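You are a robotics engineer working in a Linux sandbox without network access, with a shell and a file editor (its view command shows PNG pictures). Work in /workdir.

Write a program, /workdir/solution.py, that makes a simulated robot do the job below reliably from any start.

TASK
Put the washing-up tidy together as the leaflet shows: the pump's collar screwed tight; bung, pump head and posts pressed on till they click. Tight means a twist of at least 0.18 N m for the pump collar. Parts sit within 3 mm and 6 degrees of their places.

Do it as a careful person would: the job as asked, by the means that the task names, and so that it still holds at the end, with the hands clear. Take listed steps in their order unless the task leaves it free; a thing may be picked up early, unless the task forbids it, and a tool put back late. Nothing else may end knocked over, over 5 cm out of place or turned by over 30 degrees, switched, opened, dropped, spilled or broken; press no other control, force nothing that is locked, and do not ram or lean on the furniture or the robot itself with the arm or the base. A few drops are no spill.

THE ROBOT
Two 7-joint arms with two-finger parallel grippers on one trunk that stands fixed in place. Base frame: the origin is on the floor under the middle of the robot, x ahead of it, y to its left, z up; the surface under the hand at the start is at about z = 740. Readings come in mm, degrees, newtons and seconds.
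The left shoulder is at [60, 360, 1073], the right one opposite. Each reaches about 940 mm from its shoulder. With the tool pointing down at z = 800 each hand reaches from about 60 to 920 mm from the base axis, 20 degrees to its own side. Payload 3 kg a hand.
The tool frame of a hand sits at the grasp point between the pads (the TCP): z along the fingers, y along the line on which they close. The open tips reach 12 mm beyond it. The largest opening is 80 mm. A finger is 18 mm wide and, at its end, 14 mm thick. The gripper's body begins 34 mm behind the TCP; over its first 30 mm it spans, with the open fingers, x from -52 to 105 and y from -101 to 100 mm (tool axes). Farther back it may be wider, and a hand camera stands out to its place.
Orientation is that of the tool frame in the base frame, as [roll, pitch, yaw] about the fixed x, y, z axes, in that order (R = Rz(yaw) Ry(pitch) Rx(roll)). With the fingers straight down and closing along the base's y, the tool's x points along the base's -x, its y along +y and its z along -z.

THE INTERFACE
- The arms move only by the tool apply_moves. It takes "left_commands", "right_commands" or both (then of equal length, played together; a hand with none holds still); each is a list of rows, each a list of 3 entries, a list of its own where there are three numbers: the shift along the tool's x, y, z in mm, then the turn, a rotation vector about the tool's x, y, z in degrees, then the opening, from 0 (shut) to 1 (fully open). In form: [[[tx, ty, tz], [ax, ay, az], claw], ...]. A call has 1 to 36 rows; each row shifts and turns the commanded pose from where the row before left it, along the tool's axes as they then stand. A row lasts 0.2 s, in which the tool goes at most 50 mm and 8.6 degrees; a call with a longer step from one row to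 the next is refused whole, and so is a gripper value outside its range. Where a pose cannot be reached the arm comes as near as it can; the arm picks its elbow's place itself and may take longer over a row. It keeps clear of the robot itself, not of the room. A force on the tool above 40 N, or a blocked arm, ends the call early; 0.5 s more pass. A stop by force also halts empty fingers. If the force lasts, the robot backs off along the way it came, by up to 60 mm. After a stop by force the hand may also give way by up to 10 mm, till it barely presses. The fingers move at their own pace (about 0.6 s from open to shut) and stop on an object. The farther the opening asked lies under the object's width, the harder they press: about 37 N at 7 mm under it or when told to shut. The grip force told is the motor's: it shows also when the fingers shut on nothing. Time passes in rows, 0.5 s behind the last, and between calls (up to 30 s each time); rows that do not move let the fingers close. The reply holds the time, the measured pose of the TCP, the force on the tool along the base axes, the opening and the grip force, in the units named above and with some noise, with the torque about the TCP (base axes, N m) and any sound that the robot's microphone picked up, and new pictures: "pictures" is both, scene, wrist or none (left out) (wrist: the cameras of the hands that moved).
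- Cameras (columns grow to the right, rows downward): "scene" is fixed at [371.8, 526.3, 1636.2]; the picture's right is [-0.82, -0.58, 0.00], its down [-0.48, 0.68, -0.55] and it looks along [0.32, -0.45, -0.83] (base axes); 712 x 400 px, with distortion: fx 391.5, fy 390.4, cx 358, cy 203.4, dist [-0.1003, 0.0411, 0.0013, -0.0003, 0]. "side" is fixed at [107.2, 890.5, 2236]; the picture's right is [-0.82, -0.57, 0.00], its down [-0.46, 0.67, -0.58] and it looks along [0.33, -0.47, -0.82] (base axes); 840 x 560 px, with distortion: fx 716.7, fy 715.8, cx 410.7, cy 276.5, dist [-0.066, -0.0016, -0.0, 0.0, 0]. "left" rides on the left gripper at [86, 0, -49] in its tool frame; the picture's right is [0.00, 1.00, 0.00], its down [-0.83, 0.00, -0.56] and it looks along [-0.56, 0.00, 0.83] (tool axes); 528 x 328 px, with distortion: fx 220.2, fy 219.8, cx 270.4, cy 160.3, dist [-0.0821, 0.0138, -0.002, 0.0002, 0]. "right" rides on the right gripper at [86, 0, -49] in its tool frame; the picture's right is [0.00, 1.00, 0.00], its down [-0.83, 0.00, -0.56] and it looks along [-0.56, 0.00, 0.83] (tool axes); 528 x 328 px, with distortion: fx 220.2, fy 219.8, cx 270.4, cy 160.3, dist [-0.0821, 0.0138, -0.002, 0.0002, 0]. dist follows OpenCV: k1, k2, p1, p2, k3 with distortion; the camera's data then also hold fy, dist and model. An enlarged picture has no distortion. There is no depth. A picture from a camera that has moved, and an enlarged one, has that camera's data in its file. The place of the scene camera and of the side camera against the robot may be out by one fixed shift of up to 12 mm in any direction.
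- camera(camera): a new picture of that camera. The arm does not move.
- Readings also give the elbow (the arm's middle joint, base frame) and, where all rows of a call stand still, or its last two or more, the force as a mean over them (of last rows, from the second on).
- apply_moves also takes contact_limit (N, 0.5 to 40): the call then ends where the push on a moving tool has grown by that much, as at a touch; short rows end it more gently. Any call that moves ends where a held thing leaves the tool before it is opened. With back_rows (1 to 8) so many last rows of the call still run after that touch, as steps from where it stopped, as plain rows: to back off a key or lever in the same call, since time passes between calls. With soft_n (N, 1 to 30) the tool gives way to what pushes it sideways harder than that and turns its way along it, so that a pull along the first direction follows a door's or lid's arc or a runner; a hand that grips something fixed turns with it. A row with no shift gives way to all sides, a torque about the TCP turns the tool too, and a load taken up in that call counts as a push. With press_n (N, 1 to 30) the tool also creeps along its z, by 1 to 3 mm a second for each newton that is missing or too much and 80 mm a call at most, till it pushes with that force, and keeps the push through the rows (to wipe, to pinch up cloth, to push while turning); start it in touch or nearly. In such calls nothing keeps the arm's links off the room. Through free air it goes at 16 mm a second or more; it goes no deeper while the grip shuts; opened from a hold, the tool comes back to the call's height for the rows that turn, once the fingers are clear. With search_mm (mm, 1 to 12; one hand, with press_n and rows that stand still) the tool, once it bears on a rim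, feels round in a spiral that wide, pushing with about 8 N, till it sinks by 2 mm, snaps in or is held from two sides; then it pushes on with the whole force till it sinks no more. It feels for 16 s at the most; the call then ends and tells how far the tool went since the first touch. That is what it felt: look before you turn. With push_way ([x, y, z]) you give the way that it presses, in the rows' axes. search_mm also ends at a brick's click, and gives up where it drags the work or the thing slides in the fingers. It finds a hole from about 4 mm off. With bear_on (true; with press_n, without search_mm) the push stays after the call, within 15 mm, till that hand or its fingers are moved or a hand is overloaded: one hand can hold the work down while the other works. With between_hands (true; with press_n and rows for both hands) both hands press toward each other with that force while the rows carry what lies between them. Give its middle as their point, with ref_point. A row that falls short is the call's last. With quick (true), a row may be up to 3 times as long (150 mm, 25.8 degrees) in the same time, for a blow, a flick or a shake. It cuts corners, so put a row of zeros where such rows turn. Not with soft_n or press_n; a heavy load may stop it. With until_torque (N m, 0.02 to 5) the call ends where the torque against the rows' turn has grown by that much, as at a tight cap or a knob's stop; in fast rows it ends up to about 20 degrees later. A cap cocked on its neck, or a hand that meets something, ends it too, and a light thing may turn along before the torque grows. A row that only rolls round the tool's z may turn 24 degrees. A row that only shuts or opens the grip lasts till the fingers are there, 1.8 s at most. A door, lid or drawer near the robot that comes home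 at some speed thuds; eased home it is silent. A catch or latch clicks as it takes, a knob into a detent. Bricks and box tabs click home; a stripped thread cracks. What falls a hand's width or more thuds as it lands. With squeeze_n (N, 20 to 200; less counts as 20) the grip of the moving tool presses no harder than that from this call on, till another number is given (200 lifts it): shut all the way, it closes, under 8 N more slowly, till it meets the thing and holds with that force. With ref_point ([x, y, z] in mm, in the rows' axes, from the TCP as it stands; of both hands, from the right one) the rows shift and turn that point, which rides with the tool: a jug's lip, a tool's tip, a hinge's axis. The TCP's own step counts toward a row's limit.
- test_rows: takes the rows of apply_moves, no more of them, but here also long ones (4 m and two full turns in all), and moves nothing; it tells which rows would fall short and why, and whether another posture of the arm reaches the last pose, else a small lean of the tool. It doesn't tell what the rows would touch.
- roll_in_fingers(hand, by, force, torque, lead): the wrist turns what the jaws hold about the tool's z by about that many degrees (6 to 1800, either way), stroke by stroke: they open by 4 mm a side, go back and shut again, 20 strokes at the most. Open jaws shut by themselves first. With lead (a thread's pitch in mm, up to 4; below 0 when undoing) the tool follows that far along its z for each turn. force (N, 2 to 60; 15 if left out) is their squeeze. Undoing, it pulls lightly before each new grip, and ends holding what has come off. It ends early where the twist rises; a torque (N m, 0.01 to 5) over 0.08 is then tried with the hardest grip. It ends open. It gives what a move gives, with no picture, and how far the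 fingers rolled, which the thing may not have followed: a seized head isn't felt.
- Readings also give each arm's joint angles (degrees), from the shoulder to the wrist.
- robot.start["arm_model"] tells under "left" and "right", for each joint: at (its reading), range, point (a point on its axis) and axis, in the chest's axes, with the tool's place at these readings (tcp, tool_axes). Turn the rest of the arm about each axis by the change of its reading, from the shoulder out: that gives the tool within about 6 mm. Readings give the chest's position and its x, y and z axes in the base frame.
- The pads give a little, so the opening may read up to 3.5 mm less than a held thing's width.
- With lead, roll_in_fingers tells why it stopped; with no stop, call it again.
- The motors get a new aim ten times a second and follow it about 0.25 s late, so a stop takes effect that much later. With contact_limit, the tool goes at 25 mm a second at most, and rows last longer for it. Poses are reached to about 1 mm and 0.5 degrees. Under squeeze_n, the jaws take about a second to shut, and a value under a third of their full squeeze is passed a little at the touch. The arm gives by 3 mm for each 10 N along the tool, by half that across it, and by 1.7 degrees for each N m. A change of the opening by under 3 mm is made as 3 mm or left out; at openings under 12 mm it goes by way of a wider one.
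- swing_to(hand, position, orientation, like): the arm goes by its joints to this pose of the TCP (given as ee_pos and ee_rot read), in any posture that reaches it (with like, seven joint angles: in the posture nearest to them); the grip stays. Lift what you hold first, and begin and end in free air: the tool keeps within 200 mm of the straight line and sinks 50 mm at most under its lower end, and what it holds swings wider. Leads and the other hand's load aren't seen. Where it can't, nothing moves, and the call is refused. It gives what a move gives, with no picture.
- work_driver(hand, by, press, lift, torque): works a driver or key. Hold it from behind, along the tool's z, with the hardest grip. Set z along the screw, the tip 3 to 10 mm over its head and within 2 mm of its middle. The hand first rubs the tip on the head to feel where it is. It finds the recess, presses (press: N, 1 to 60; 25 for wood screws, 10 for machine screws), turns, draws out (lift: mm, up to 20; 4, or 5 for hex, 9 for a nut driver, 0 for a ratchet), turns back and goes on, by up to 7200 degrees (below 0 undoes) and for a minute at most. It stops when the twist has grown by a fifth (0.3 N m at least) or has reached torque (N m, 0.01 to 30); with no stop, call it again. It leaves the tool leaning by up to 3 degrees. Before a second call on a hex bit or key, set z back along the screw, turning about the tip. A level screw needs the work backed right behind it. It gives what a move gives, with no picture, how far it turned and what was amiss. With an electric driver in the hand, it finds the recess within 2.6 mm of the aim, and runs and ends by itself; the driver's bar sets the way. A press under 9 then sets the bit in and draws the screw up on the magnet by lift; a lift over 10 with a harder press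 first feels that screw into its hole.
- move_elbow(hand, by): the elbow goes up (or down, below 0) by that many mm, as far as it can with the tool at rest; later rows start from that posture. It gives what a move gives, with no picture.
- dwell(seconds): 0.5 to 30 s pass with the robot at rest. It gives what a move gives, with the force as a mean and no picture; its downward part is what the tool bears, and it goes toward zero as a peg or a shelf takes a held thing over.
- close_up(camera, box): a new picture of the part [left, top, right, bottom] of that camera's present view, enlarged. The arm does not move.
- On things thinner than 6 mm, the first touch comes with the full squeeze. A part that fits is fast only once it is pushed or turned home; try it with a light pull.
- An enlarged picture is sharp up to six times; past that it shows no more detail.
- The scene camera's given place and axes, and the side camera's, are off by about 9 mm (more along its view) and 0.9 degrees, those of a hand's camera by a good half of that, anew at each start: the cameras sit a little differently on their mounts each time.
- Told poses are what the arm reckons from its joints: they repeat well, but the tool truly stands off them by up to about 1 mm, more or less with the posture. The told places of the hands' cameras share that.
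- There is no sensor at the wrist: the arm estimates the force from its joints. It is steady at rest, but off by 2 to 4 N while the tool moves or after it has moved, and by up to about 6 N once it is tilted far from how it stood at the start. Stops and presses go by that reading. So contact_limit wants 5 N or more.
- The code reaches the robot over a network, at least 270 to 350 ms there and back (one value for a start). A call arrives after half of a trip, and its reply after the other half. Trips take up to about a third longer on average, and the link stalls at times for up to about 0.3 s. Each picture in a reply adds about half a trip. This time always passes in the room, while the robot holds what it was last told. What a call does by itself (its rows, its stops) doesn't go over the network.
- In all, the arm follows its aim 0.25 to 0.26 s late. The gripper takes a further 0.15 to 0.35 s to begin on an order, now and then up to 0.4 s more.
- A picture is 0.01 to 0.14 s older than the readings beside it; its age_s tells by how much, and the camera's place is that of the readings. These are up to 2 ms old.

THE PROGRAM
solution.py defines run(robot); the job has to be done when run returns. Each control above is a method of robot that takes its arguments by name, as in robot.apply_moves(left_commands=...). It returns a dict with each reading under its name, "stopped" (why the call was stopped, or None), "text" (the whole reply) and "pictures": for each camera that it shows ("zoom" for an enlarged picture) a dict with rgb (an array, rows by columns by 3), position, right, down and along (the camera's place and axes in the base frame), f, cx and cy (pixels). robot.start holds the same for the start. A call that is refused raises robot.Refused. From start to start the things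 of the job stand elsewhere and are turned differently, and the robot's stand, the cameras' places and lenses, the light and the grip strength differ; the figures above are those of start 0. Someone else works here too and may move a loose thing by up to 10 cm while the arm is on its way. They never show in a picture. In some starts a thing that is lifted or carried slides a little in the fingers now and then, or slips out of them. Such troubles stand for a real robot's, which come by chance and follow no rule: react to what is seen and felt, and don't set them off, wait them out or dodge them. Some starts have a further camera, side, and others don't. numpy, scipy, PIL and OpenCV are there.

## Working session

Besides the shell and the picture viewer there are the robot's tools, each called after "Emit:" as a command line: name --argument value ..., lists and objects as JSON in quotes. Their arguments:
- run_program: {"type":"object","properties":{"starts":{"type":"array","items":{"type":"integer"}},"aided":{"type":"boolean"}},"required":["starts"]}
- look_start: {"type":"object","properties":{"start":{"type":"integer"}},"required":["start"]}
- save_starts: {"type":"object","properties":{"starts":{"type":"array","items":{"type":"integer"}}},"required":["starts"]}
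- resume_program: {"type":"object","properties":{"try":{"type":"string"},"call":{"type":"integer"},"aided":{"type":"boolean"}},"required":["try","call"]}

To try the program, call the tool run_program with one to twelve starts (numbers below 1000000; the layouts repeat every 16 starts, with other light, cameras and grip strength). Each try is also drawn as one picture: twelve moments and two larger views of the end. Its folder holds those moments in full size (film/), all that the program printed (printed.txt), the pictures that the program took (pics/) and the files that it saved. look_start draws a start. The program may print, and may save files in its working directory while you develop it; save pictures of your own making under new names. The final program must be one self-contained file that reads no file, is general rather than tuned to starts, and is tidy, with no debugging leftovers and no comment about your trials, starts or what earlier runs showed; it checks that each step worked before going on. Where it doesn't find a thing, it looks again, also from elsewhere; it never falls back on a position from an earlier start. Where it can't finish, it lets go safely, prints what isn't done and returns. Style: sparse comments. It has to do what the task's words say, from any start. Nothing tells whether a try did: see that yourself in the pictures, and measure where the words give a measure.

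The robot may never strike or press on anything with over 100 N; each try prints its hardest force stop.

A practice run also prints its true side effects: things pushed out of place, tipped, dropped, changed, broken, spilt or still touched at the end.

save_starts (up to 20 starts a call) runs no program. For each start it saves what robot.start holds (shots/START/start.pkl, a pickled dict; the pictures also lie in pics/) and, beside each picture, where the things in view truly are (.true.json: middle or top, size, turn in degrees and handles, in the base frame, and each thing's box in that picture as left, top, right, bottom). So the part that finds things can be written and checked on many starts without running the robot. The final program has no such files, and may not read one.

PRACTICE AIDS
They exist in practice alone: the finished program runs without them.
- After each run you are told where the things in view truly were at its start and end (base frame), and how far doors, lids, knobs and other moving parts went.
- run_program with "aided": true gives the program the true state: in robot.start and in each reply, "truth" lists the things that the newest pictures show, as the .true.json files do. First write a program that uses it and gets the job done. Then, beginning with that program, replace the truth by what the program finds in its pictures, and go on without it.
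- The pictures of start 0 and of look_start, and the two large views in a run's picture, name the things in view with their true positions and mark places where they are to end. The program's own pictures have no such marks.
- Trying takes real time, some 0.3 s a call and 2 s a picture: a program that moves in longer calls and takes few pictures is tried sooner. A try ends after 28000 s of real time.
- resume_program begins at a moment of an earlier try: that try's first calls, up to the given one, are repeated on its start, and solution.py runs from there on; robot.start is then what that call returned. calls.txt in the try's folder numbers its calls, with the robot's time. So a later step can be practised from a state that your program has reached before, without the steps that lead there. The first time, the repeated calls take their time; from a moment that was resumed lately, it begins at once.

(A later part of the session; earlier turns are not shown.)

View /workdir/runs/045_start200/film.png

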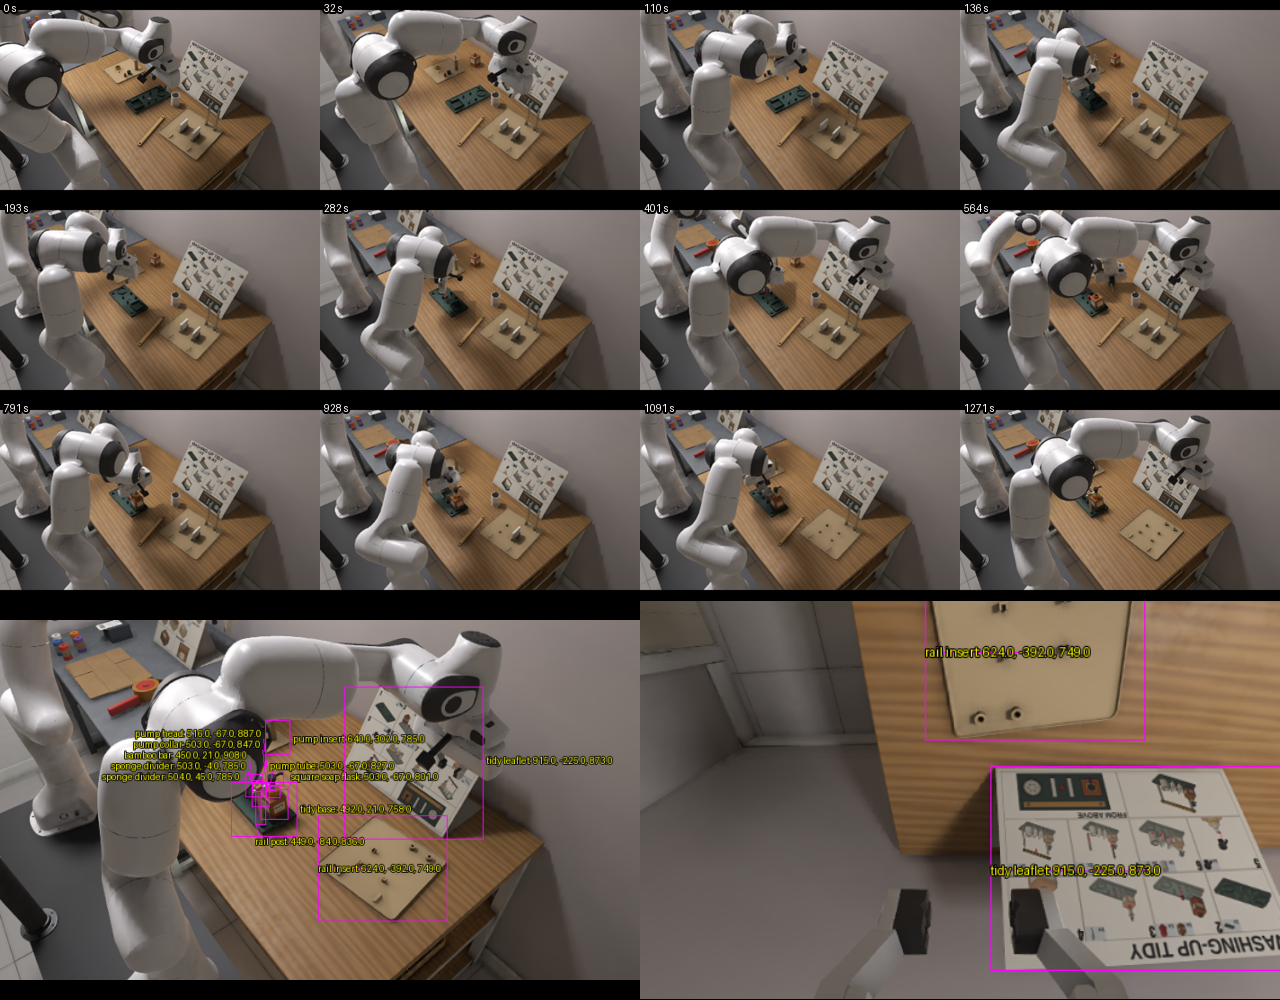

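```bash
cd /workdir && sed -n 1045,1475p solution.py
```

```text
# ---------------------------------------------------------------- moving an arm

class Trouble(Exception):
    """A step did not go as planned; the message says how."""


def dot(a, b):
    return (a * b).sum(-1, keepdims=True)


class Arm:
    """Keeps the commanded pose (aim), the measured one (at) and what the hand holds."""

    def __init__(self, robot, name):
        self.robot, self.name, self.side = robot, name, 1 if name == "left" else -1
        self.shoulder = np.add(robot.start["chest position"], robot.start["arm_model"][name]["point"][0])
        self.lens, self.load, self.held, self.dropped, self.heard = Lens(), None, None, None, ""
        self.offers = 0
        self.read(robot.start)
        self.aim, self.opening = self.at, min(80, self.width)

    def read(self, reply):
        R = Rotation.from_euler("xyz", reply[f"{self.name}_ee_rot"], degrees=True).as_matrix()
        self.at, self.width = pose(R, reply[f"{self.name}_ee_pos"]), reply[f"{self.name}_grip_width"]
        self.twist, self.stopped = reply[f"{self.name}_wrist_torque"][2], reply.get("stopped") or ""
        self.heard += str(reply.get("heard") or "")
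        self.joints = reply[f"{self.name}_joint angles"]

    @property
    def wound(self):
        """Whether the shoulder's joints have drifted against each other, toward their ends."""
        return abs(self.joints[0]) > 105 or abs(self.joints[2]) > 75

    def unwind(self, T):
        """Swings the tool to a pose, with the joints near their middles."""
        orientation = Rotation.from_matrix(T[:3, :3]).as_euler("xyz", degrees=True)
        self.read(self.robot.swing_to(hand=self.name, position=T[:3, 3].tolist(),
                                      orientation=orientation.tolist(), like=[0, 15, 0, 100, 0, 65, 0]))
        self.aim = self.at
        self.check_load()

    def check_load(self):
        if self.load and ("left the tool" in self.stopped or self.width < self.load.kind.thinnest - 5):
            self.load.pose = self.at @ self.held
            self.dropped, self.load = self.load, None
            raise Trouble(f"the {self.dropped.kind.name} slipped out of the fingers")

    def posture(self, T):
        """For tool poses, with the elbow up: wrist, elbow, the wrist's bend, its swing aside, and the hand's roll."""
        z, flange = T[..., :3, 2], T[..., :3, 3] - 207 * T[..., :3, 2]
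        wrist = flange - 88 * unit((flange - self.shoulder) * [1, 1, 0])
        for _ in range(4):
            stretch = np.linalg.norm(wrist - self.shoulder, axis=-1, keepdims=True)
            along, left = unit(wrist - self.shoulder), unit(np.cross(UP, wrist - self.shoulder))
            cos = np.clip((326.6 ** 2 + stretch ** 2 - 392.8 ** 2) / (2 * 326.6 * stretch), -1, 1)
            elbow = self.shoulder + 326.6 * (cos * along + np.sqrt(1 - cos ** 2) * np.cross(along, left))
            forearm = 0.978 * unit(wrist - elbow) + 0.21 * np.cross(left, unit(wrist - elbow))
            square = forearm - dot(forearm, z) * z
            sense = np.where(dot(square, np.cross(z, left)) < 0, -1, 1)
            out = unit(square) * sense
            wrist = flange - 88 * out
        bend = sense * np.arccos(np.clip(dot(forearm, z), -1, 1))
        swing = np.arccos(np.clip(dot(np.cross(out, z), left), -1, 1))
        roll = self.side * np.arctan2(dot(np.cross(out, T[..., :3, 0]), z), -dot(out, T[..., :3, 0]))
        bend, swing, roll = np.degrees([bend, swing, roll])[..., 0]
        return wrist, elbow, bend, swing, wrap(roll + 45) - 45

    def strain(self, T):
        """A cost for holding the tool at these poses, infinite out of reach."""
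        wrist, _, bend, swing, roll = self.posture(T)
        stretch = np.linalg.norm(wrist - self.shoulder, axis=-1)
        tilt = np.degrees(np.arccos(np.clip(-T[..., 2, 2], -1, 1)))
        excess = [(stretch - 660) / 18, (330 - stretch) / 30, (30 - bend) / 14, (swing - 45) / 18,
                  (abs(roll + 45) - 70) / 35, tilt / 22, (-60 - self.side * T[..., 1, 3]) / 80]
        able = (stretch < 718) & (stretch > 240) & (bend > -20) & (bend < 150) & (abs(roll + 45) < 155) & (tilt < 65)
        return np.where(able, (np.maximum(excess, 0) ** 2).sum(0), np.inf)

    def bodies(self, T, opening):
        wrist, elbow = self.posture(T)[:2]
        return [(fingers(round(opening)), T), (PALM, T), (FOREARM, pose(aligning(UP, elbow - wrist), wrist))]

    def coordinates(self, T=None):
        """Place, tilt and a yaw that is unwrapped as the last joint goes, of a pose or of the present aim."""
        T, roll = (self.aim, self.joints[6]) if T is None else (T, self.posture(T)[4])
        tilt, near = aligning(-UP, T[:3, 2]), heading(T[:3, 3] - self.shoulder) + self.side * roll
        return np.r_[T[:3, 3], rotvec(tilt)[:2], near + wrap(heading(tilt.T @ -T[:3, 0]) - near)]

    @staticmethod
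    def placed(c):
        return pose(rotation([c[3], c[4], 0]), c[:3]) @ turn("z", c[5]) @ DOWN

    def leg(self, a, b, pace):
        """Poses, one a row, that ease from coordinates a to b."""
        degrees = np.linalg.norm(b[3:5] - a[3:5]) + abs(b[5] - a[5])
        rows = max(np.linalg.norm(b[:3] - a[:3]) / pace, degrees / 7.5)
        if rows < 0.002:
            return []
        speeds = np.r_[0.3, 0.65, np.ones(int(np.ceil(rows)) - 1), 0.65, 0.3] if rows > 0.3 else np.ones(1)
        return [self.placed(a + (b - a) * f) for f in np.cumsum(speeds) / speeds.sum()]

    def rows(self, poses):
        steps = [unstep(inv(a) @ b).tolist() for a, b in zip([self.aim, *poses], poses)]
        return {f"{self.name}_commands": [[d[:3], d[3:], self.opening / 80] for d in steps]}

    def play(self, poses, **options):
        """Runs the poses, one a row; returns whether all were run."""
        for first in range(0, len(poses), 36):
            some = poses[first:first + 36]
            self.read(self.robot.apply_moves(**self.rows(some), pictures="none", **options))
            if self.stopped:
                way = unit(some[-1][:3, 3] - self.aim[:3, 3])
                along = shift(*way * (way @ (self.at - self.aim)[:3, 3])) @ self.aim
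                self.aim = along if "contact_limit" in options and gap(along, self.at)[0] < 5 else self.at
            else:
                self.aim = some[-1]
            self.check_load()
            if self.stopped:
                return False
        return True

    def able(self, route):
        """Whether the robot says that it can follow a route of coordinates."""
        count = max(1, 34 // (len(route) - 1))
        poses = [self.placed(a + (b - a) * (k + 1) / count) for a, b in zip(route, route[1:]) for k in range(count)]
        return "every row is in reach" in self.robot.test_rows(**self.rows(poses[-36:]))["text"]

    def follow(self, route, pace=None):
        """Goes through free air along a route of coordinates."""
        pace = pace or (30 if self.load else 45)
        poses = [T for a, b in zip(route, route[1:]) for T in self.leg(a, b, pace)]
        for _ in range(2):
            if not self.play(poses):
                raise Trouble(f"the {self.name} arm was stopped: {self.stopped}")
            error = unstep(inv(self.aim) @ self.at)
            off = max(np.linalg.norm(error[:3]) / 3, np.linalg.norm(error[3:]) / 2)
            poses, self.aim = [self.aim] * 2, self.aim @ step(error * (1 if off > 1 else 0.3))
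            if off <= 1:
                return
            if off > 4:
                break
        raise Trouble(f"the {self.name} arm fell short of its aim")

    def line(self, T, pace=None):
        a, b = self.coordinates(), self.coordinates(T)
        b[5] = a[5] + wrap(b[5] - a[5])
        self.follow([a, b], pace)

    def trim(self, T):
        """Takes out what is left of the error between the tool and a pose close by."""
        for _ in range(4):
            distance, degrees = gap(self.at, T)
            if distance < 0.25 and degrees < 0.15:
                break
            self.play([self.aim @ inv(self.at) @ T])

    def feel(self, vector, force, pace=4.0):
        """Shifts the tool until it meets this force; returns whether it did."""
        count = int(np.ceil(np.linalg.norm(vector) / pace))
        return not self.play([shift(*np.multiply(vector, (k + 1) / count)) @ self.aim for k in range(count)],
                             contact_limit=force)

    def grip(self, opening):
        self.opening = min(80, opening)
        self.play([self.aim] * 2)

    def wrench(self, torque):
        """Shuts the fingers and turns them on, up to a torque; returns the most that they met."""
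        def turned():
            """The mean of the torque reading and of what the arm's give tells."""
            self.play([self.aim @ turn("z", 1.5)] * 3)
            return (self.twist + rotvec(inv(self.at) @ self.aim)[2] / 1.7) / 2

        free, most = turned(), 0
        self.grip(0)
        for _ in range(12):
            most = max(most, turned() - free)
            if most > torque:
                break
        return most

    def look(self, points, screens=()):
        """An enlarged picture of the hand's camera that holds the points."""
        q = apply(inv(self.at @ MOUNT @ step(self.lens.offset)), points)
        xy = np.clip(q[:, :2] / np.maximum(q[:, 2:], 1), -1.5, 1.5)
        r2 = dot(xy, xy)
        size = np.array([528, 328])
        uv = np.clip(size / 2 + 220 * xy * (1 - 0.08 * r2 + 0.014 * r2 * r2), 0, size)
        half = size / 2 * np.clip(((uv.max(0) - uv.min(0) + 20) / size).max(), 1 / 6, 1)
        middle = np.clip((uv.max(0) + uv.min(0)) / 2, half, size - half)
        return self.close_up([*middle - half, *middle + half], screens)

    def close_up(self, box, screens=()):
        picture = self.robot.close_up(camera=self.name, box=[float(v) for v in box])["pictures"]["zoom"]
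        return View(picture, self.lens, [(fingers(round(self.width)), self.at), *screens])


# ---------------------------------------------------------------- planning

STANDOFF = 70
Move = collections.namedtuple("Move", "cost arm width take put")


def clearance(shape, T, cloud, far=30.0):
    near = cloud[((cloud - apply(T, shape.middle)) ** 2).sum(1) < (shape.reach + far) ** 2]
    near = apply(inv(T), near)
    near = near[((near > shape.corners.min(0) - far) & (near < shape.corners.max(0) + far)).all(1)]
    return min(far, shape.distance(near).min()) if len(near) else far


def lowest(shape, T):
    return (T[..., 2, :3] @ shape.corners.T).min(-1) + T[..., 2, 3]


def opening_for(width):
    return min(80, round(width + 14))


class Planner:
    def __init__(self, bench, arms):
        self.bench, self.arms, self.banned, self.known = bench, arms, [], {}

    def route(self, arm, goal):
        """Coordinates that lead up, over and down, no higher than need be."""
        a, b = arm.coordinates(), arm.coordinates(goal)
        cloud = self.bench.cloud(arm.load)

        def clear(c):
            T = arm.placed(c)
            bodies = arm.bodies(T, max(arm.opening, arm.width))
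            bodies += [(arm.load.kind.shape, T @ arm.held)] if arm.load else []
            floor = self.bench.ground(c[:3])
            return all(lowest(*body) > floor + 15 and clearance(*body, cloud) > 17 for body in bodies)

        way = np.linspace(a, b, 2 + int(np.linalg.norm((b - a) * [1, 1, 0.5, 3, 3, 2]) / 22))
        for c in way:
            while not clear(c):
                c[2] += 10
                if c[2] > 1350:
                    raise Trouble("there is no clear way for the hand")
        # The route is a string drawn taut over these heights.
        heights = maximum_filter1d(way[:, 2] - np.linspace(a[2], b[2], len(way)), 3) + np.linspace(a[2], b[2], len(way))
        route, k = [a, np.r_[a[:2], heights[0], a[3:]]], 0
        while k < len(way) - 1:
            slopes = (heights[k + 1:] - heights[k]) / np.arange(1, len(way) - k)
            k += 1 + np.flatnonzero(slopes > slopes.max() - 0.3)[-1]
            route.append(np.r_[way[k, :2], heights[k], way[k, 3:]])
        return route + [b]

    def crowding(self, arm, T, opening, cloud):
        """A cost for how near the hand comes to things at a grip and on its ways in and out."""
        ways = [T @ shift(z=-d) for d in (0, 10, 25, 45, STANDOFF)]
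        ways += [shift(z=d) @ P for P, rises in ((T, (15, 45, 90)), (ways[-1], (40, 100))) for d in rises]
        least, limits = np.full(3, 30.0), np.array([0.8, 3.5, 8]) * (0.6 if arm.load else 1)
        for P in ways:
            least = np.minimum(least, [clearance(*body, cloud) for body in arm.bodies(P, opening)])
            if (least < limits).any():
                return np.inf
        return (np.maximum(([5, 18, 28] - least) / [2.5, 6, 8], 0) ** 2).sum()

    def strains(self, arm, tools, opening):
        strains = np.full(tools.shape[:-2], np.inf)
        above = (tools[..., 2, 2] < -0.4) & (lowest(PALM, tools) > self.bench.level + 3.5)
        if above.any():
            T = tools[above]
            clear = lowest(fingers(opening), T) > self.bench.ground(T[:, :3, 3]) + 0.9
            strains[above] = np.where(clear & (arm.posture(T)[0][:, 2] > self.bench.level + 95), arm.strain(T), np.inf)
        for banned, T in self.banned:
            if banned is arm:
                strains[np.abs(tools - T)[..., :3, :].max(-2) @ [1, 1, 1, 0.004] < 0.15] = np.inf
        return strains

    def best(self, arm, tools, opening, cloud, limit=np.inf):
        """The cheapest of some tool poses and its cost, if that is under the limit."""
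        strains, found = self.strains(arm, tools, opening), None
        known = self.known.setdefault((arm, arm.load, opening, cloud.sum()), {})
        for k in np.argsort(strains):
            if strains[k] >= limit:
                break
            key = tools[k].round(2).tobytes()
            if key not in known:
                known[key] = self.crowding(arm, tools[k], opening, cloud)
            cost = strains[k] + known[key]
            if cost < limit:
                limit, found = cost, tools[k]
        return (limit, found) if found is not None else (np.inf, None)

    def handiest(self, tools, opening, cloud):
        """The cost, the pose and the arm for the cheapest of some tool poses."""
        return min(((*self.best(arm, tools, opening, cloud), arm) for arm in self.arms), key=lambda one: one[0])

    def move(self, thing, start, goals, limit=np.inf):
        """The cheapest way to take a thing at the start pose and put it at one of the goals, or None."""
        kind, options, found = thing.kind, [], None
        rest = self.bench.cloud(thing)
        cloud = np.vstack([rest, apply(start, kind.shape.skin(4))])
        for arm, (grip, width, cost) in itertools.product(self.arms, kind.grips):
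            takes, opening = start @ kind.twins @ grip, opening_for(width)
            first = cost + self.strains(arm, takes, opening).min()
            if first < limit:
                puts = (np.array(goals)[:, None] @ kind.twins @ grip).reshape(-1, 4, 4)
                options.append((first, self.strains(arm, puts, opening).min(), cost, arm, width, takes, puts))
        for first, second, cost, arm, width, takes, puts in sorted(options, key=lambda option: option[0] + option[1]):
            if first + second >= limit:
                break
            more, take = self.best(arm, takes, opening_for(width), cloud, limit - second - cost)
            if take is not None and clearance(fingers(round(width)), take, rest) > 0:
                most, put = self.best(arm, puts, opening_for(width), rest, limit - more - cost)
                if put is not None:
                    limit = cost + more + most
                    found = Move(limit, arm, width, take, put @ inv(take) @ start)
        return found

    def room(self, but, above=0):
        """A function for the distance from table points to the nearest thing that stands higher than above."""
        cloud = self.bench.cloud(but)
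        points = np.vstack([cloud[cloud[:, 2] > TABLE + above, :2], [[0, 0]]])
        tree = cKDTree(np.unique(np.round(points / 5), axis=0) * 5)
        return lambda places: np.minimum(tree.query(places[..., :2], distance_upper_bound=200)[0], 200)

    def spots(self, thing, count=4):
        """Free places on the table, well apart, the roomiest first."""
        grid = np.mgrid[450:780:15, -330:400:15].reshape(2, -1).T.astype(float)
        room, tall = np.minimum(self.room(thing)(grid), self.bench.margin(grid)), self.room(thing, 40)(grid)
        cost = (np.maximum([(thing.kind.shape.reach + 80 - room) / 20, (170 - tall) / 40], 0) ** 2).sum(0)
        cost += (((grid - [560, 0]) / [120, 300]) ** 2).sum(1) + 100 * (room < thing.kind.shape.reach + 10)
        found = []
        for place in grid[np.argsort(cost)[:np.count_nonzero(cost < 100)]]:
            if len(found) < count and all(np.linalg.norm(place - other) > 130 for other in found):
                found.append(place)
        return found

    def laid(self, thing, rests=None):
        """Poses in which a thing could be set down on the table."""
        return [shift(*spot, TABLE) @ turn("z", yaw) @ rest for spot in self.spots(thing)
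                for rest in (thing.kind.laid if rests is None else rests)
                for yaw in range(0, 360 if abs(rest[2, 2]) < 0.99 else max(30, 360 // thing.kind.fold), 30)]

    def promise(self, thing, poses, ends, cloud):
        """For each pose, a bound on the cost of moving the thing between there and one of the ends."""
        kind, bounds = thing.kind, np.full(len(poses), np.inf)
        for arm, (grip, width, cost) in itertools.product(self.arms, kind.grips):
            tools, opening = kind.twins @ grip, opening_for(width)
            at_ends = (np.array(ends)[:, None] @ tools).reshape(-1, 4, 4)
            if self.strains(arm, at_ends, opening).min() < np.inf:
                costs = cost + self.strains(arm, np.array(poses)[:, None] @ tools, opening).min(1)
                gain = np.subtract(bounds, costs, where=costs < np.inf, out=np.zeros(len(poses))).max()
                bounds = np.minimum(bounds, costs + self.best(arm, at_ends, opening, cloud, gain)[0])
        return bounds

    def fitting(self, thing, goals):
        """The next move toward a goal, and whether it ends there; otherwise it sets the thing down to be taken anew."""
        direct, kind, rest = self.move(thing, thing.pose, goals), thing.kind, self.bench.cloud(thing)
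        poses = self.laid(thing)
        poses += [T for T in self.laid(thing, kind.tipped) if T[2, 2] > thing.pose[2, 2] + 0.3]
        if (direct and direct.cost < 16) or not poses:
            return direct, True
        limit, found = direct.cost - 4 if direct else np.inf, None
        firsts = self.promise(thing, poses, [thing.pose], np.vstack([rest, apply(thing.pose, kind.shape.skin(4))]))
        for _ in range(3):
            seconds = self.promise(thing, poses, goals, rest)
            for tried, k in enumerate(np.argsort(firsts / 2 + seconds)[:60]):
                if firsts[k] / 2 + seconds[k] >= limit or (found and tried > 8):
                    break
                second = self.move(thing, poses[k], goals, limit)
                first = second and self.move(thing, thing.pose, [poses[k]], 2 * (limit - second.cost))
                if first:
                    limit, found = first.cost / 2 + second.cost, first
            goals = [T for T, cost in zip(poses, seconds) if cost < np.inf]
            if found or direct or not goals or firsts.min() == np.inf:
                break
        return (found, False) if found else (direct, True)

    def shove(self, thing):
        """The arm, the tool pose and the shift with which shut fingers push or drag a thing into the most room."""
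        skin, rest = apply(thing.pose, thing.kind.shape.skin(4)), self.bench.cloud(thing)
        floor, some = self.bench.ground(thing.middle), skin[::1 + len(skin) // 150]
        rest = rest[(rest[:, 2] > floor + 1.5) & (np.linalg.norm(rest - thing.middle, axis=1) < 500)]
        low, tall = self.room(thing, floor + 1.5 - TABLE), self.room(thing, 35)
        top = skin[np.linalg.norm((skin - thing.middle)[:, :2], axis=1) < 12, 2].max(initial=floor + 3)
        hands = np.array([turn("z", yaw) @ turn("y", pitch) @ DOWN
                          for yaw in range(0, 360, 30) for pitch in (0, 22, -22, 44, -44)])
        hands[:, 2, 3] = -lowest(fingers(0), hands)

        def worth(way):
            gaps = [low(some + f * way).min() for f in np.linspace(0, 1, 11)]
            end = thing.middle + way
            if min(gaps) < min(gaps[0] - 1.5, 12) or self.bench.margin(end) < 90:
                return -np.inf
            return min(gaps[-1], 35) + min(tall(end), 170) / 3 - np.linalg.norm(end[:2] - [560, 0]) / 12

        ways = [turn("z", yaw)[:3, 0] * length for yaw in range(0, 360, 20) for length in (30, 70, 110)]
        for way in sorted((way for way in ways if worth(way) > -np.inf), key=worth, reverse=True)[:16]:
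            along, across = (skin - thing.middle) @ unit(way), (skin - thing.middle) @ np.cross(UP, unit(way))
            behind = thing.middle + (along[abs(across) < 17].min() - 21) * unit(way)
            tip = max(floor + 1.6, skin[abs(across) < 8, 2].max() - 5)
            swept = np.vstack([skin] + [rest - f * way for f in np.linspace(0, 1.1, 9)])
            for start, drag in ((shift(*behind[:2], tip), False), (shift(*thing.middle[:2], top + 3), True)):
                _, T, arm = self.handiest(start @ turn("z", heading(way)) @ hands, 0, swept)
                if T is not None and arm.strain(shift(*way) @ T) < np.inf:
                    return arm, T, way if drag else way + 8 * unit(way), drag
        return None

    def base_places(self, base):
        """Poses of the base from which both hands can work at ease, the best first, with their costs."""
        poses = np.array([base.pose] + [shift(x, y, TABLE) @ turn("z", yaw) for x in range(490, 680, 20)
                                        for y in range(-120, 170, 20) for yaw in range(0, 360, 15)])

        def spots(*points):
            return (poses[:, None] @ np.array([[*p, 0, 1] for p in points])[..., None])[..., :3, 0]

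        outline = spots(*itertools.product(np.linspace(-132, 132, 9), (-60, 0, 60)))
        room = np.minimum(self.room(base)(outline), self.bench.margin(outline)).min(1)
        low, tall = (self.room(base, z)(spots((WELL, ROW), (0, ROW), (RING, ROW))).min(1) for z in (10, 45))
        excess = [(75 - room) / 22, (160 - low) / 15, (190 - tall) / 35, (430 - outline[..., 0].min(1)) / 25]
        for arm, points in zip(self.arms, ([(WELL, ROW), (0, ROW)], [BOSS, (-BOSS[0], BOSS[1]), (RING, ROW)])):
            excess += list((np.linalg.norm((spots(*points) - arm.shoulder)[..., :2], axis=-1).T - 620) / 55)
        costs = (np.maximum(excess, 0) ** 2).sum(0) + 1000 * (room < 14)
        # A slanted hand cannot work from the cup's end when that end faces the robot.
        costs[1:] += 1.5 + (poses[1:, 0, 0] < -0.6)
        return [(costs[k], poses[k], k == 0) for k in np.argsort(costs)]

    def viewpoints(self, arm, target, distance, slant, yaws=range(0, 360, 20)):
        """Tool poses from which the camera looks at a target, at a slant from straight down."""
        return np.array([shift(*target) @ turn("z", yaw) @ turn("y", -slant) @ DOWN @ shift(z=-distance) @ ACROSS
                         @ inv(MOUNT) for yaw in yaws])


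# ---------------------------------------------------------------- the job

# A part's pose on the base, how far above it the part meets a rim, and whether it clicks.
Seat = collections.namedtuple("Seat", "name place entry clicks")
```

Emit:
run_program --starts '[202,203,204,205,206,207,208,209]'

```text
start 202: the program ran to its end; ended at 1042 s after 508 calls; force stops 0; side effects: none; picture: runs/046_start202/film.png
truly, at the start (base frame, mm): tidy base middle [706.0, 94.0, 758.0], turned -35.0 degrees; square soap flask middle [917.0, 542.0, 788.0], turned 72.0 degrees; pump tube middle [825.0, 400.0, 809.0], turned -90.0 degrees; sponge divider middle [752.0, -194.0, 777.0], turned -87.0 degrees; sponge divider middle [757.0, -274.0, 777.0], turned -87.0 degrees; brush holder middle [484.0, -39.0, 779.0], turned 42.0 degrees; bamboo bar middle [673.0, -238.0, 758.0], turned -87.0 degrees; pump collar middle [789.0, 508.0, 754.0], turned -128.0 degrees; pump head middle [697.0, 475.0, 759.0], turned 26.0 degrees; drain bung middle [797.0, 449.0, 754.0], turned 59.0 degrees; rail post middle [866.0, -257.0, 827.0], turned -87.0 degrees; rail post middle [869.0, -312.0, 827.0], turned -87.0 degrees; pump insert middle [750.0, 450.0, 785.0], turned -90.0 degrees
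truly, at the end (base frame, mm): tidy base middle [571.0, 120.0, 758.0], turned 150.0 degrees; square soap flask middle [653.0, 86.0, 801.0], turned -31.0 degrees; pump tube middle [653.0, 86.0, 827.0], turned 149.0 degrees; sponge divider middle [598.0, 118.0, 785.0], turned 149.0 degrees; sponge divider middle [556.0, 143.0, 785.0], turned -30.0 degrees; brush holder middle [501.0, 174.0, 792.0], turned 139.0 degrees; bamboo bar middle [549.0, 84.0, 908.0], turned -30.0 degrees; pump collar middle [653.0, 86.0, 847.0], turned 168.0 degrees; pump head middle [659.0, 98.0, 887.0], turned 150.0 degrees; drain bung middle [577.0, 130.0, 767.0], turned 72.0 degrees; rail post middle [459.0, 136.0, 836.0], turned 0.0 degrees; rail post middle [641.0, 31.0, 836.0], turned -30.0 degrees; pump insert middle [750.0, 450.0, 785.0], turned -90.0 degrees; rail insert middle [770.0, -233.0, 749.0], turned -87.0 degrees
The tidy is assembled.

start 203: the program ran to its end; ended at 1884 s after 1045 calls; force stops 0; side effects: none; picture: runs/046_start203/film.png
truly, at the start (base frame, mm): tidy base middle [685.0, 154.0, 758.0], turned 147.0 degrees; square soap flask middle [887.0, 204.0, 788.0], turned -151.0 degrees; pump tube middle [825.0, 400.0, 809.0], turned -90.0 degrees; sponge divider middle [694.0, -163.0, 777.0], turned -79.0 degrees; sponge divider middle [709.0, -241.0, 777.0], turned -79.0 degrees; brush holder middle [676.0, -50.0, 779.0], turned 161.0 degrees; bamboo bar middle [621.0, -217.0, 758.0], turned -79.0 degrees; pump collar middle [707.0, 509.0, 754.0], turned -113.0 degrees; pump head middle [697.0, 445.0, 759.0], turned -90.0 degrees; drain bung middle [801.0, 446.0, 754.0], turned -90.0 degrees; rail post middle [815.0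, -210.0, 827.0], turned -79.0 degrees; rail post middle [826.0, -264.0, 827.0], turned -79.0 degrees; rail insert middle [716.0, -199.0, 749.0], turned -79.0 degrees; tidy leaflet middle [1015.0, -75.0, 873.0], turned -90.0 degrees; pump insert middle [750.0, 450.0, 785.0], turned -90.0 degrees
truly, at the end (base frame, mm): tidy base middle [489.0, 41.0, 758.0], turned -106.0 degrees; square soap flask middle [501.0, 129.0, 801.0], turned 73.0 degrees; pump tube middle [501.0, 129.0, 827.0], turned 138.0 degrees; sponge divider middle [484.0, 69.0, 785.0], turned -106.0 degrees; sponge divider middle [478.0, 19.0, 797.0], turned 73.0 degrees; brush holder middle [676.0, -50.0, 779.0], turned 161.0 degrees; bamboo bar middle [621.0, -217.0, 758.0], turned -79.0 degrees; pump collar middle [501.0, 129.0, 847.0], turned -179.0 degrees; pump head middle [489.0, 132.0, 887.0], turned -105.0 degrees; drain bung middle [477.0, 44.0, 767.0], turned -47.0 degrees; rail post middle [815.0, -210.0, 827.0], turned -79.0 degrees; rail post middle [826.0, -264.0, 827.0], turned -79.0 degrees; pump insert middle [750.0, 450.0, 785.0], turned -90.0 degrees
Trying again: the divider is not seen in its place
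Trying again: the divider was not found
Trying again: the divider was not found
Trying again: the divider was not found
Trying again: the divider was not found
Trying again: the divider was not found
Trying again: the divider was not found
Trying again: the divider was not found
Trying again: the divider was not found
Trying again: the divider was not found
Trying again: the divider was not found
Trying again: the divider was not found
Trying again: the divider was not found
Trying again: the divider was not found
Trying again: the divider was not found
Trying again: the divider was not found
Not done: divider, cup, post, post, bar.

start 204: the program ran to its end; ended at 1006 s after 501 calls; force stops 0; side effects: none; picture: runs/046_start204/film.png
truly, at the start (base frame, mm): tidy base middle [679.0, 161.0, 758.0], turned 97.0 degrees; square soap flask middle [527.0, 308.0, 788.0], turned -23.0 degrees; pump tube middle [780.0, 448.0, 809.0], turned -93.0 degrees; sponge divider middle [665.0, -122.0, 777.0], turned -95.0 degrees; sponge divider middle [658.0, -202.0, 777.0], turned -95.0 degrees; brush holder middle [818.0, 61.0, 779.0], turned 2.0 degrees; bamboo bar middle [580.0, -156.0, 758.0], turned -95.0 degrees; pump collar middle [695.0, 557.0, 754.0], turned 14.0 degrees; pump head middle [651.0, 452.0, 759.0], turned -91.0 degrees; drain bung middle [717.0, 480.0, 754.0], turned -60.0 degrees; rail post middle [769.0, -201.0, 827.0], turned -95.0 degrees; rail post middle [764.0, -255.0, 827.0], turned -95.0 degrees; rail insert middle [676.0, -163.0, 749.0], turned -95.0 degrees; pump insert middle [708.0, 502.0, 785.0], turned -93.0 degrees; tidy leaflet middle [968.0, 0.0, 873.0], turned -91.0 degrees
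truly, at the end (base frame, mm): tidy base middle [550.0, 99.0, 758.0], turned -180.0 degrees; square soap flask middle [637.0, 112.0, 801.0], turned 0.0 degrees; pump tube middle [637.0, 111.0, 827.0], turned -139.0 degrees; sponge divider middle [575.0, 112.0, 785.0], turned 0.0 degrees; sponge divider middle [525.0, 111.0, 785.0], turned 0.0 degrees; brush holder middle [461.0, 111.0, 792.0], turned -110.0 degrees; bamboo bar middle [550.0, 58.0, 908.0], turned 0.0 degrees; pump collar middle [637.0, 112.0, 847.0], turned -20.0 degrees; pump head middle [637.0, 124.0, 887.0], turned -180.0 degrees; drain bung middle [550.0, 111.0, 767.0], turned 30.0 degrees; rail post middle [655.0, 58.0, 836.0], turned -75.0 degrees; rail post middle [445.0, 57.0, 836.0], turned -59.0 degrees; pump insert middle [708.0, 502.0, 785.0], turned -93.0 degrees
Trying again: the base was not where it had been seen
The tidy is assembled.

start 205: the program ran to its end; ended at 1013 s after 498 calls; force stops 0; side effects: none; picture: runs/046_start205/film.png
truly, at the start (base frame, mm): tidy base middle [722.0, 75.0, 758.0], turned 97.0 degrees; square soap flask middle [885.0, 255.0, 788.0], turned 62.0 degrees; pump tube middle [841.0, 355.0, 809.0], turned -90.0 degrees; sponge divider middle [743.0, -237.0, 777.0], turned -84.0 degrees; sponge divider middle [752.0, -316.0, 777.0], turned -84.0 degrees; brush holder middle [846.0, -8.0, 779.0], turned 23.0 degrees; bamboo bar middle [669.0, -164.0, 755.0], turned -14.0 degrees; pump collar middle [713.0, 464.0, 754.0], turned -113.0 degrees; pump head middle [708.0, 349.0, 759.0], turned -115.0 degrees; drain bung middle [773.0, 375.0, 753.0], turned -154.0 degrees; rail post middle [860.0, -294.0, 827.0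], turned -84.0 degrees; rail post middle [866.0, -349.0, 827.0], turned -84.0 degrees; rail insert middle [762.0, -275.0, 749.0], turned -84.0 degrees; pump insert middle [766.0, 405.0, 785.0], turned -90.0 degrees
truly, at the end (base frame, mm): tidy base middle [549.0, 80.0, 758.0], turned 134.0 degrees; square soap flask middle [619.0, 25.0, 801.0], turned -47.0 degrees; pump tube middle [619.0, 25.0, 827.0], turned 130.0 degrees; sponge divider middle [576.0, 71.0, 785.0], turned -46.0 degrees; sponge divider middle [540.0, 106.0, 785.0], turned -46.0 degrees; brush holder middle [496.0, 152.0, 792.0], turned 179.0 degrees; bamboo bar middle [519.0, 50.0, 908.0], turned 134.0 degrees; pump collar middle [619.0, 25.0, 847.0], turned -103.0 degrees; pump head middle [628.0, 35.0, 887.0], turned 135.0 degrees; drain bung middle [558.0, 88.0, 767.0], turned 56.0 degrees; rail post middle [593.0, -25.0, 836.0], turned 29.0 degrees; rail post middle [445.0, 125.0, 836.0], turned 29.0 degrees; pump insert middle [767.0, 404.0, 785.0], turned -90.0 degrees; rail insert middle [762.0, -275.0, 749.0], turned -84.0 degrees
The tidy is assembled.

start 206: the program ran to its end; ended at 961 s after 491 calls; force stops 0; side effects: none; picture: runs/046_start206/film.png
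truly, at the start (base frame, mm): tidy base middle [623.0, -3.0, 758.0], turned 0.0 degrees; square soap flask middle [526.0, 179.0, 788.0], turned 1.0 degrees; pump tube middle [734.0, 320.0, 809.0], turned -79.0 degrees; sponge divider middle [609.0, -301.0, 777.0], turned -78.0 degrees; sponge divider middle [625.0, -379.0, 777.0], turned -78.0 degrees; brush holder middle [671.0, -229.0, 784.0], turned -96.0 degrees; bamboo bar middle [536.0, -356.0, 758.0], turned -78.0 degrees; pump collar middle [611.0, 409.0, 754.0], turned -79.0 degrees; pump head middle [673.0, 411.0, 759.0], turned -88.0 degrees; drain bung middle [648.0, 338.0, 753.0], turned -17.0 degrees; rail post middle [730.0, -347.0, 827.0], turned -78.0 degrees; rail post middle [742.0, -401.0, 827.0], turned -78.0 degrees; rail insert middle [631.0, -337.0, 749.0], turned -78.0 degrees; pump insert middle [652.0, 356.0, 785.0], turned -79.0 degrees; tidy leaflet middle [915.0, -175.0, 873.0], turned -90.0 degrees
truly, at the end (base frame, mm): tidy base middle [529.0, -20.0, 758.0], turned 0.0 degrees; square soap flask middle [441.0, -32.0, 801.0], turned -90.0 degrees; pump tube middle [442.0, -32.0, 827.0], turned -86.0 degrees; sponge divider middle [505.0, -32.0, 785.0], turned 0.0 degrees; sponge divider middle [555.0, -32.0, 785.0], turned -180.0 degrees; brush holder middle [618.0, -32.0, 792.0], turned -89.0 degrees; bamboo bar middle [529.0, 22.0, 908.0], turned -180.0 degrees; pump collar middle [441.0, -32.0, 847.0], turned -158.0 degrees; pump head middle [442.0, -45.0, 887.0], turned 1.0 degrees; drain bung middle [529.0, -32.0, 767.0], turned -94.0 degrees; rail post middle [634.0, 22.0, 836.0], turned -87.0 degrees; rail post middle [424.0, 21.0, 836.0], turned -85.0 degrees;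 pump insert middle [652.0, 356.0, 785.0], turned -79.0 degrees; rail insert middle [631.0, -337.0, 749.0], turned -78.0 degrees
Trying again: the divider was not where it had been seen
The tidy is assembled.

start 207: the program ran to its end; ended at 1051 s after 517 calls; force stops 0; side effects: none; picture: runs/046_start207/film.png
truly, at the start (base frame, mm): tidy base middle [596.0, 146.0, 758.0], turned -71.0 degrees; square soap flask middle [742.0, 485.0, 793.0], turned -101.0 degrees; pump tube middle [727.0, 386.0, 809.0], turned -101.0 degrees; sponge divider middle [609.0, -203.0, 777.0], turned -100.0 degrees; sponge divider middle [596.0, -282.0, 777.0], turned -100.0 degrees; brush holder middle [677.0, -54.0, 779.0], turned -86.0 degrees; bamboo bar middle [521.0, -229.0, 758.0], turned -100.0 degrees; pump collar middle [677.0, 499.0, 754.0], turned -152.0 degrees; pump head middle [610.0, 455.0, 759.0], turned -101.0 degrees; drain bung middle [627.0, 412.0, 754.0], turned -170.0 degrees; rail post middle [706.0, -291.0, 827.0], turned -100.0 degrees; rail post middle [697.0, -345.0, 827.0], turned -100.0 degrees; pump insert middle [663.0, 450.0, 785.0], turned -101.0 degrees; rail insert middle [617.0, -245.0, 749.0], turned -100.0 degrees; tidy leaflet middle [915.0, -75.0, 873.0], turned -90.0 degrees
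truly, at the end (base frame, mm): tidy base middle [489.0, 121.0, 758.0], turned -90.0 degrees; square soap flask middle [478.0, 209.0, 801.0], turned -2.0 degrees; pump tube middle [478.0, 208.0, 827.0], turned -124.0 degrees; sponge divider middle [477.0, 146.0, 785.0], turned -90.0 degrees; sponge divider middle [477.0, 96.0, 785.0], turned 90.0 degrees; brush holder middle [477.0, 33.0, 792.0], turned 40.0 degrees; bamboo bar middle [531.0, 121.0, 908.0], turned -91.0 degrees; pump collar middle [478.0, 209.0, 847.0], turned -142.0 degrees; pump head middle [465.0, 208.0, 887.0], turned -90.0 degrees; drain bung middle [477.0, 121.0, 767.0], turned 15.0 degrees; rail post middle [532.0, 225.0, 836.0], turned -31.0 degrees; rail post middle [531.0, 15.0, 836.0], turned -92.0 degrees; pump insert middle [663.0, 450.0, 785.0], turned -101.0 degrees; rail insert middle [617.0, -245.0, 749.0], turned -100.0 degrees
Trying again: the left arm cannot get to [691. 256. 806.]
The tidy is assembled.

start 208: the program ran to its end; ended at 1023 s after 507 calls; force stops 0; side effects: none; picture: runs/046_start208/film.png
truly, at the start (base frame, mm): tidy base middle [735.0, 61.0, 758.0], turned -176.0 degrees; square soap flask middle [853.0, 253.0, 788.0], turned -67.0 degrees; pump tube middle [826.0, 386.0, 809.0], turned -100.0 degrees; sponge divider middle [730.0, -200.0, 777.0], turned -98.0 degrees; sponge divider middle [718.0, -279.0, 777.0], turned -98.0 degrees; brush holder middle [822.0, -193.0, 784.0], turned -98.0 degrees; bamboo bar middle [725.0, -43.0, 746.0], turned 2.0 degrees; pump collar middle [731.0, 508.0, 754.0], turned 165.0 degrees; pump head middle [708.0, 452.0, 759.0], turned -100.0 degrees; drain bung middle [772.0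, 405.0, 754.0], turned -176.0 degrees; rail post middle [828.0, -285.0, 827.0], turned -98.0 degrees; rail post middle [820.0, -340.0, 827.0], turned -98.0 degrees; rail insert middle [739.0, -242.0, 749.0], turned -98.0 degrees; pump insert middle [761.0, 448.0, 785.0], turned -100.0 degrees
truly, at the end (base frame, mm): tidy base middle [488.0, -81.0, 758.0], turned -90.0 degrees; square soap flask middle [476.0, 7.0, 801.0], turned -1.0 degrees; pump tube middle [477.0, 7.0, 827.0], turned 112.0 degrees; sponge divider middle [476.0, -56.0, 785.0], turned -90.0 degrees; sponge divider middle [476.0, -106.0, 785.0], turned 90.0 degrees; brush holder middle [476.0, -169.0, 792.0], turned -31.0 degrees; bamboo bar middle [530.0, -81.0, 908.0], turned 90.0 degrees; pump collar middle [476.0, 7.0, 847.0], turned -20.0 degrees; pump head middle [464.0, 7.0, 887.0], turned -90.0 degrees; drain bung middle [476.0, -81.0, 767.0], turned -2.0 degrees; rail post middle [530.0, -186.0, 836.0], turned -15.0 degrees; rail post middle [530.0, 24.0, 836.0], turned -45.0 degrees; pump insert middle [761.0, 448.0, 785.0], turned -100.0 degrees; rail insert middle [739.0, -242.0, 749.0], turned -98.0 degrees
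Trying again: the right arm cannot get to [ 666. -272.  865.]
The tidy is assembled.

start 209: the program ran to its end; ended at 1193 s after 552 calls; force stops 0; side effects: none; picture: runs/046_start209/film.png
truly, at the start (base frame, mm): tidy base middle [710.0, 35.0, 758.0], turned 81.0 degrees; square soap flask middle [937.0, 161.0, 788.0], turned -164.0 degrees; pump tube middle [770.0, 352.0, 809.0], turned -94.0 degrees; sponge divider middle [684.0, -230.0, 777.0], turned -82.0 degrees; sponge divider middle [696.0, -309.0, 777.0], turned -82.0 degrees; brush holder middle [771.0, -197.0, 784.0], turned -82.0 degrees; bamboo bar middle [496.0, -129.0, 751.0], turned -30.0 degrees; pump collar middle [674.0, 470.0, 754.0], turned -94.0 degrees; pump head middle [645.0, 373.0, 759.0], turned -180.0 degrees; drain bung middle [694.0, 348.0, 754.0], turned 68.0 degrees; rail post middle [803.0, -284.0, 827.0], turned -82.0 degrees; rail post middle [811.0, -338.0, 827.0], turned -82.0 degrees; rail insert middle [705.0, -267.0, 749.0], turned -82.0 degrees; pump insert middle [699.0, 408.0, 785.0], turned -94.0 degrees
truly, at the end (base frame, mm): tidy base middle [531.0, 80.0, 758.0], turned 120.0 degrees; square soap flask middle [584.0, 10.0, 801.0], turned 119.0 degrees; pump tube middle [585.0, 10.0, 827.0], turned -139.0 degrees; sponge divider middle [530.0, 108.0, 785.0], turned 120.0 degrees; sponge divider middle [554.0, 65.0, 785.0], turned 119.0 degrees; brush holder middle [499.0, 163.0, 792.0], turned 0.0 degrees; bamboo bar middle [495.0, 59.0, 908.0], turned -60.0 degrees; pump collar middle [584.0, 10.0, 847.0], turned 169.0 degrees; pump head middle [596.0, 17.0, 887.0], turned 121.0 degrees; drain bung middle [541.0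, 86.0, 767.0], turned 43.0 degrees; rail post middle [546.0, -32.0, 836.0], turned 119.0 degrees; rail post middle [443.0, 151.0, 836.0], turned -18.0 degrees; pump insert middle [699.0, 408.0, 785.0], turned -94.0 degrees; rail insert middle [705.0, -267.0, 749.0], turned -82.0 degrees
The tidy is assembled.
```

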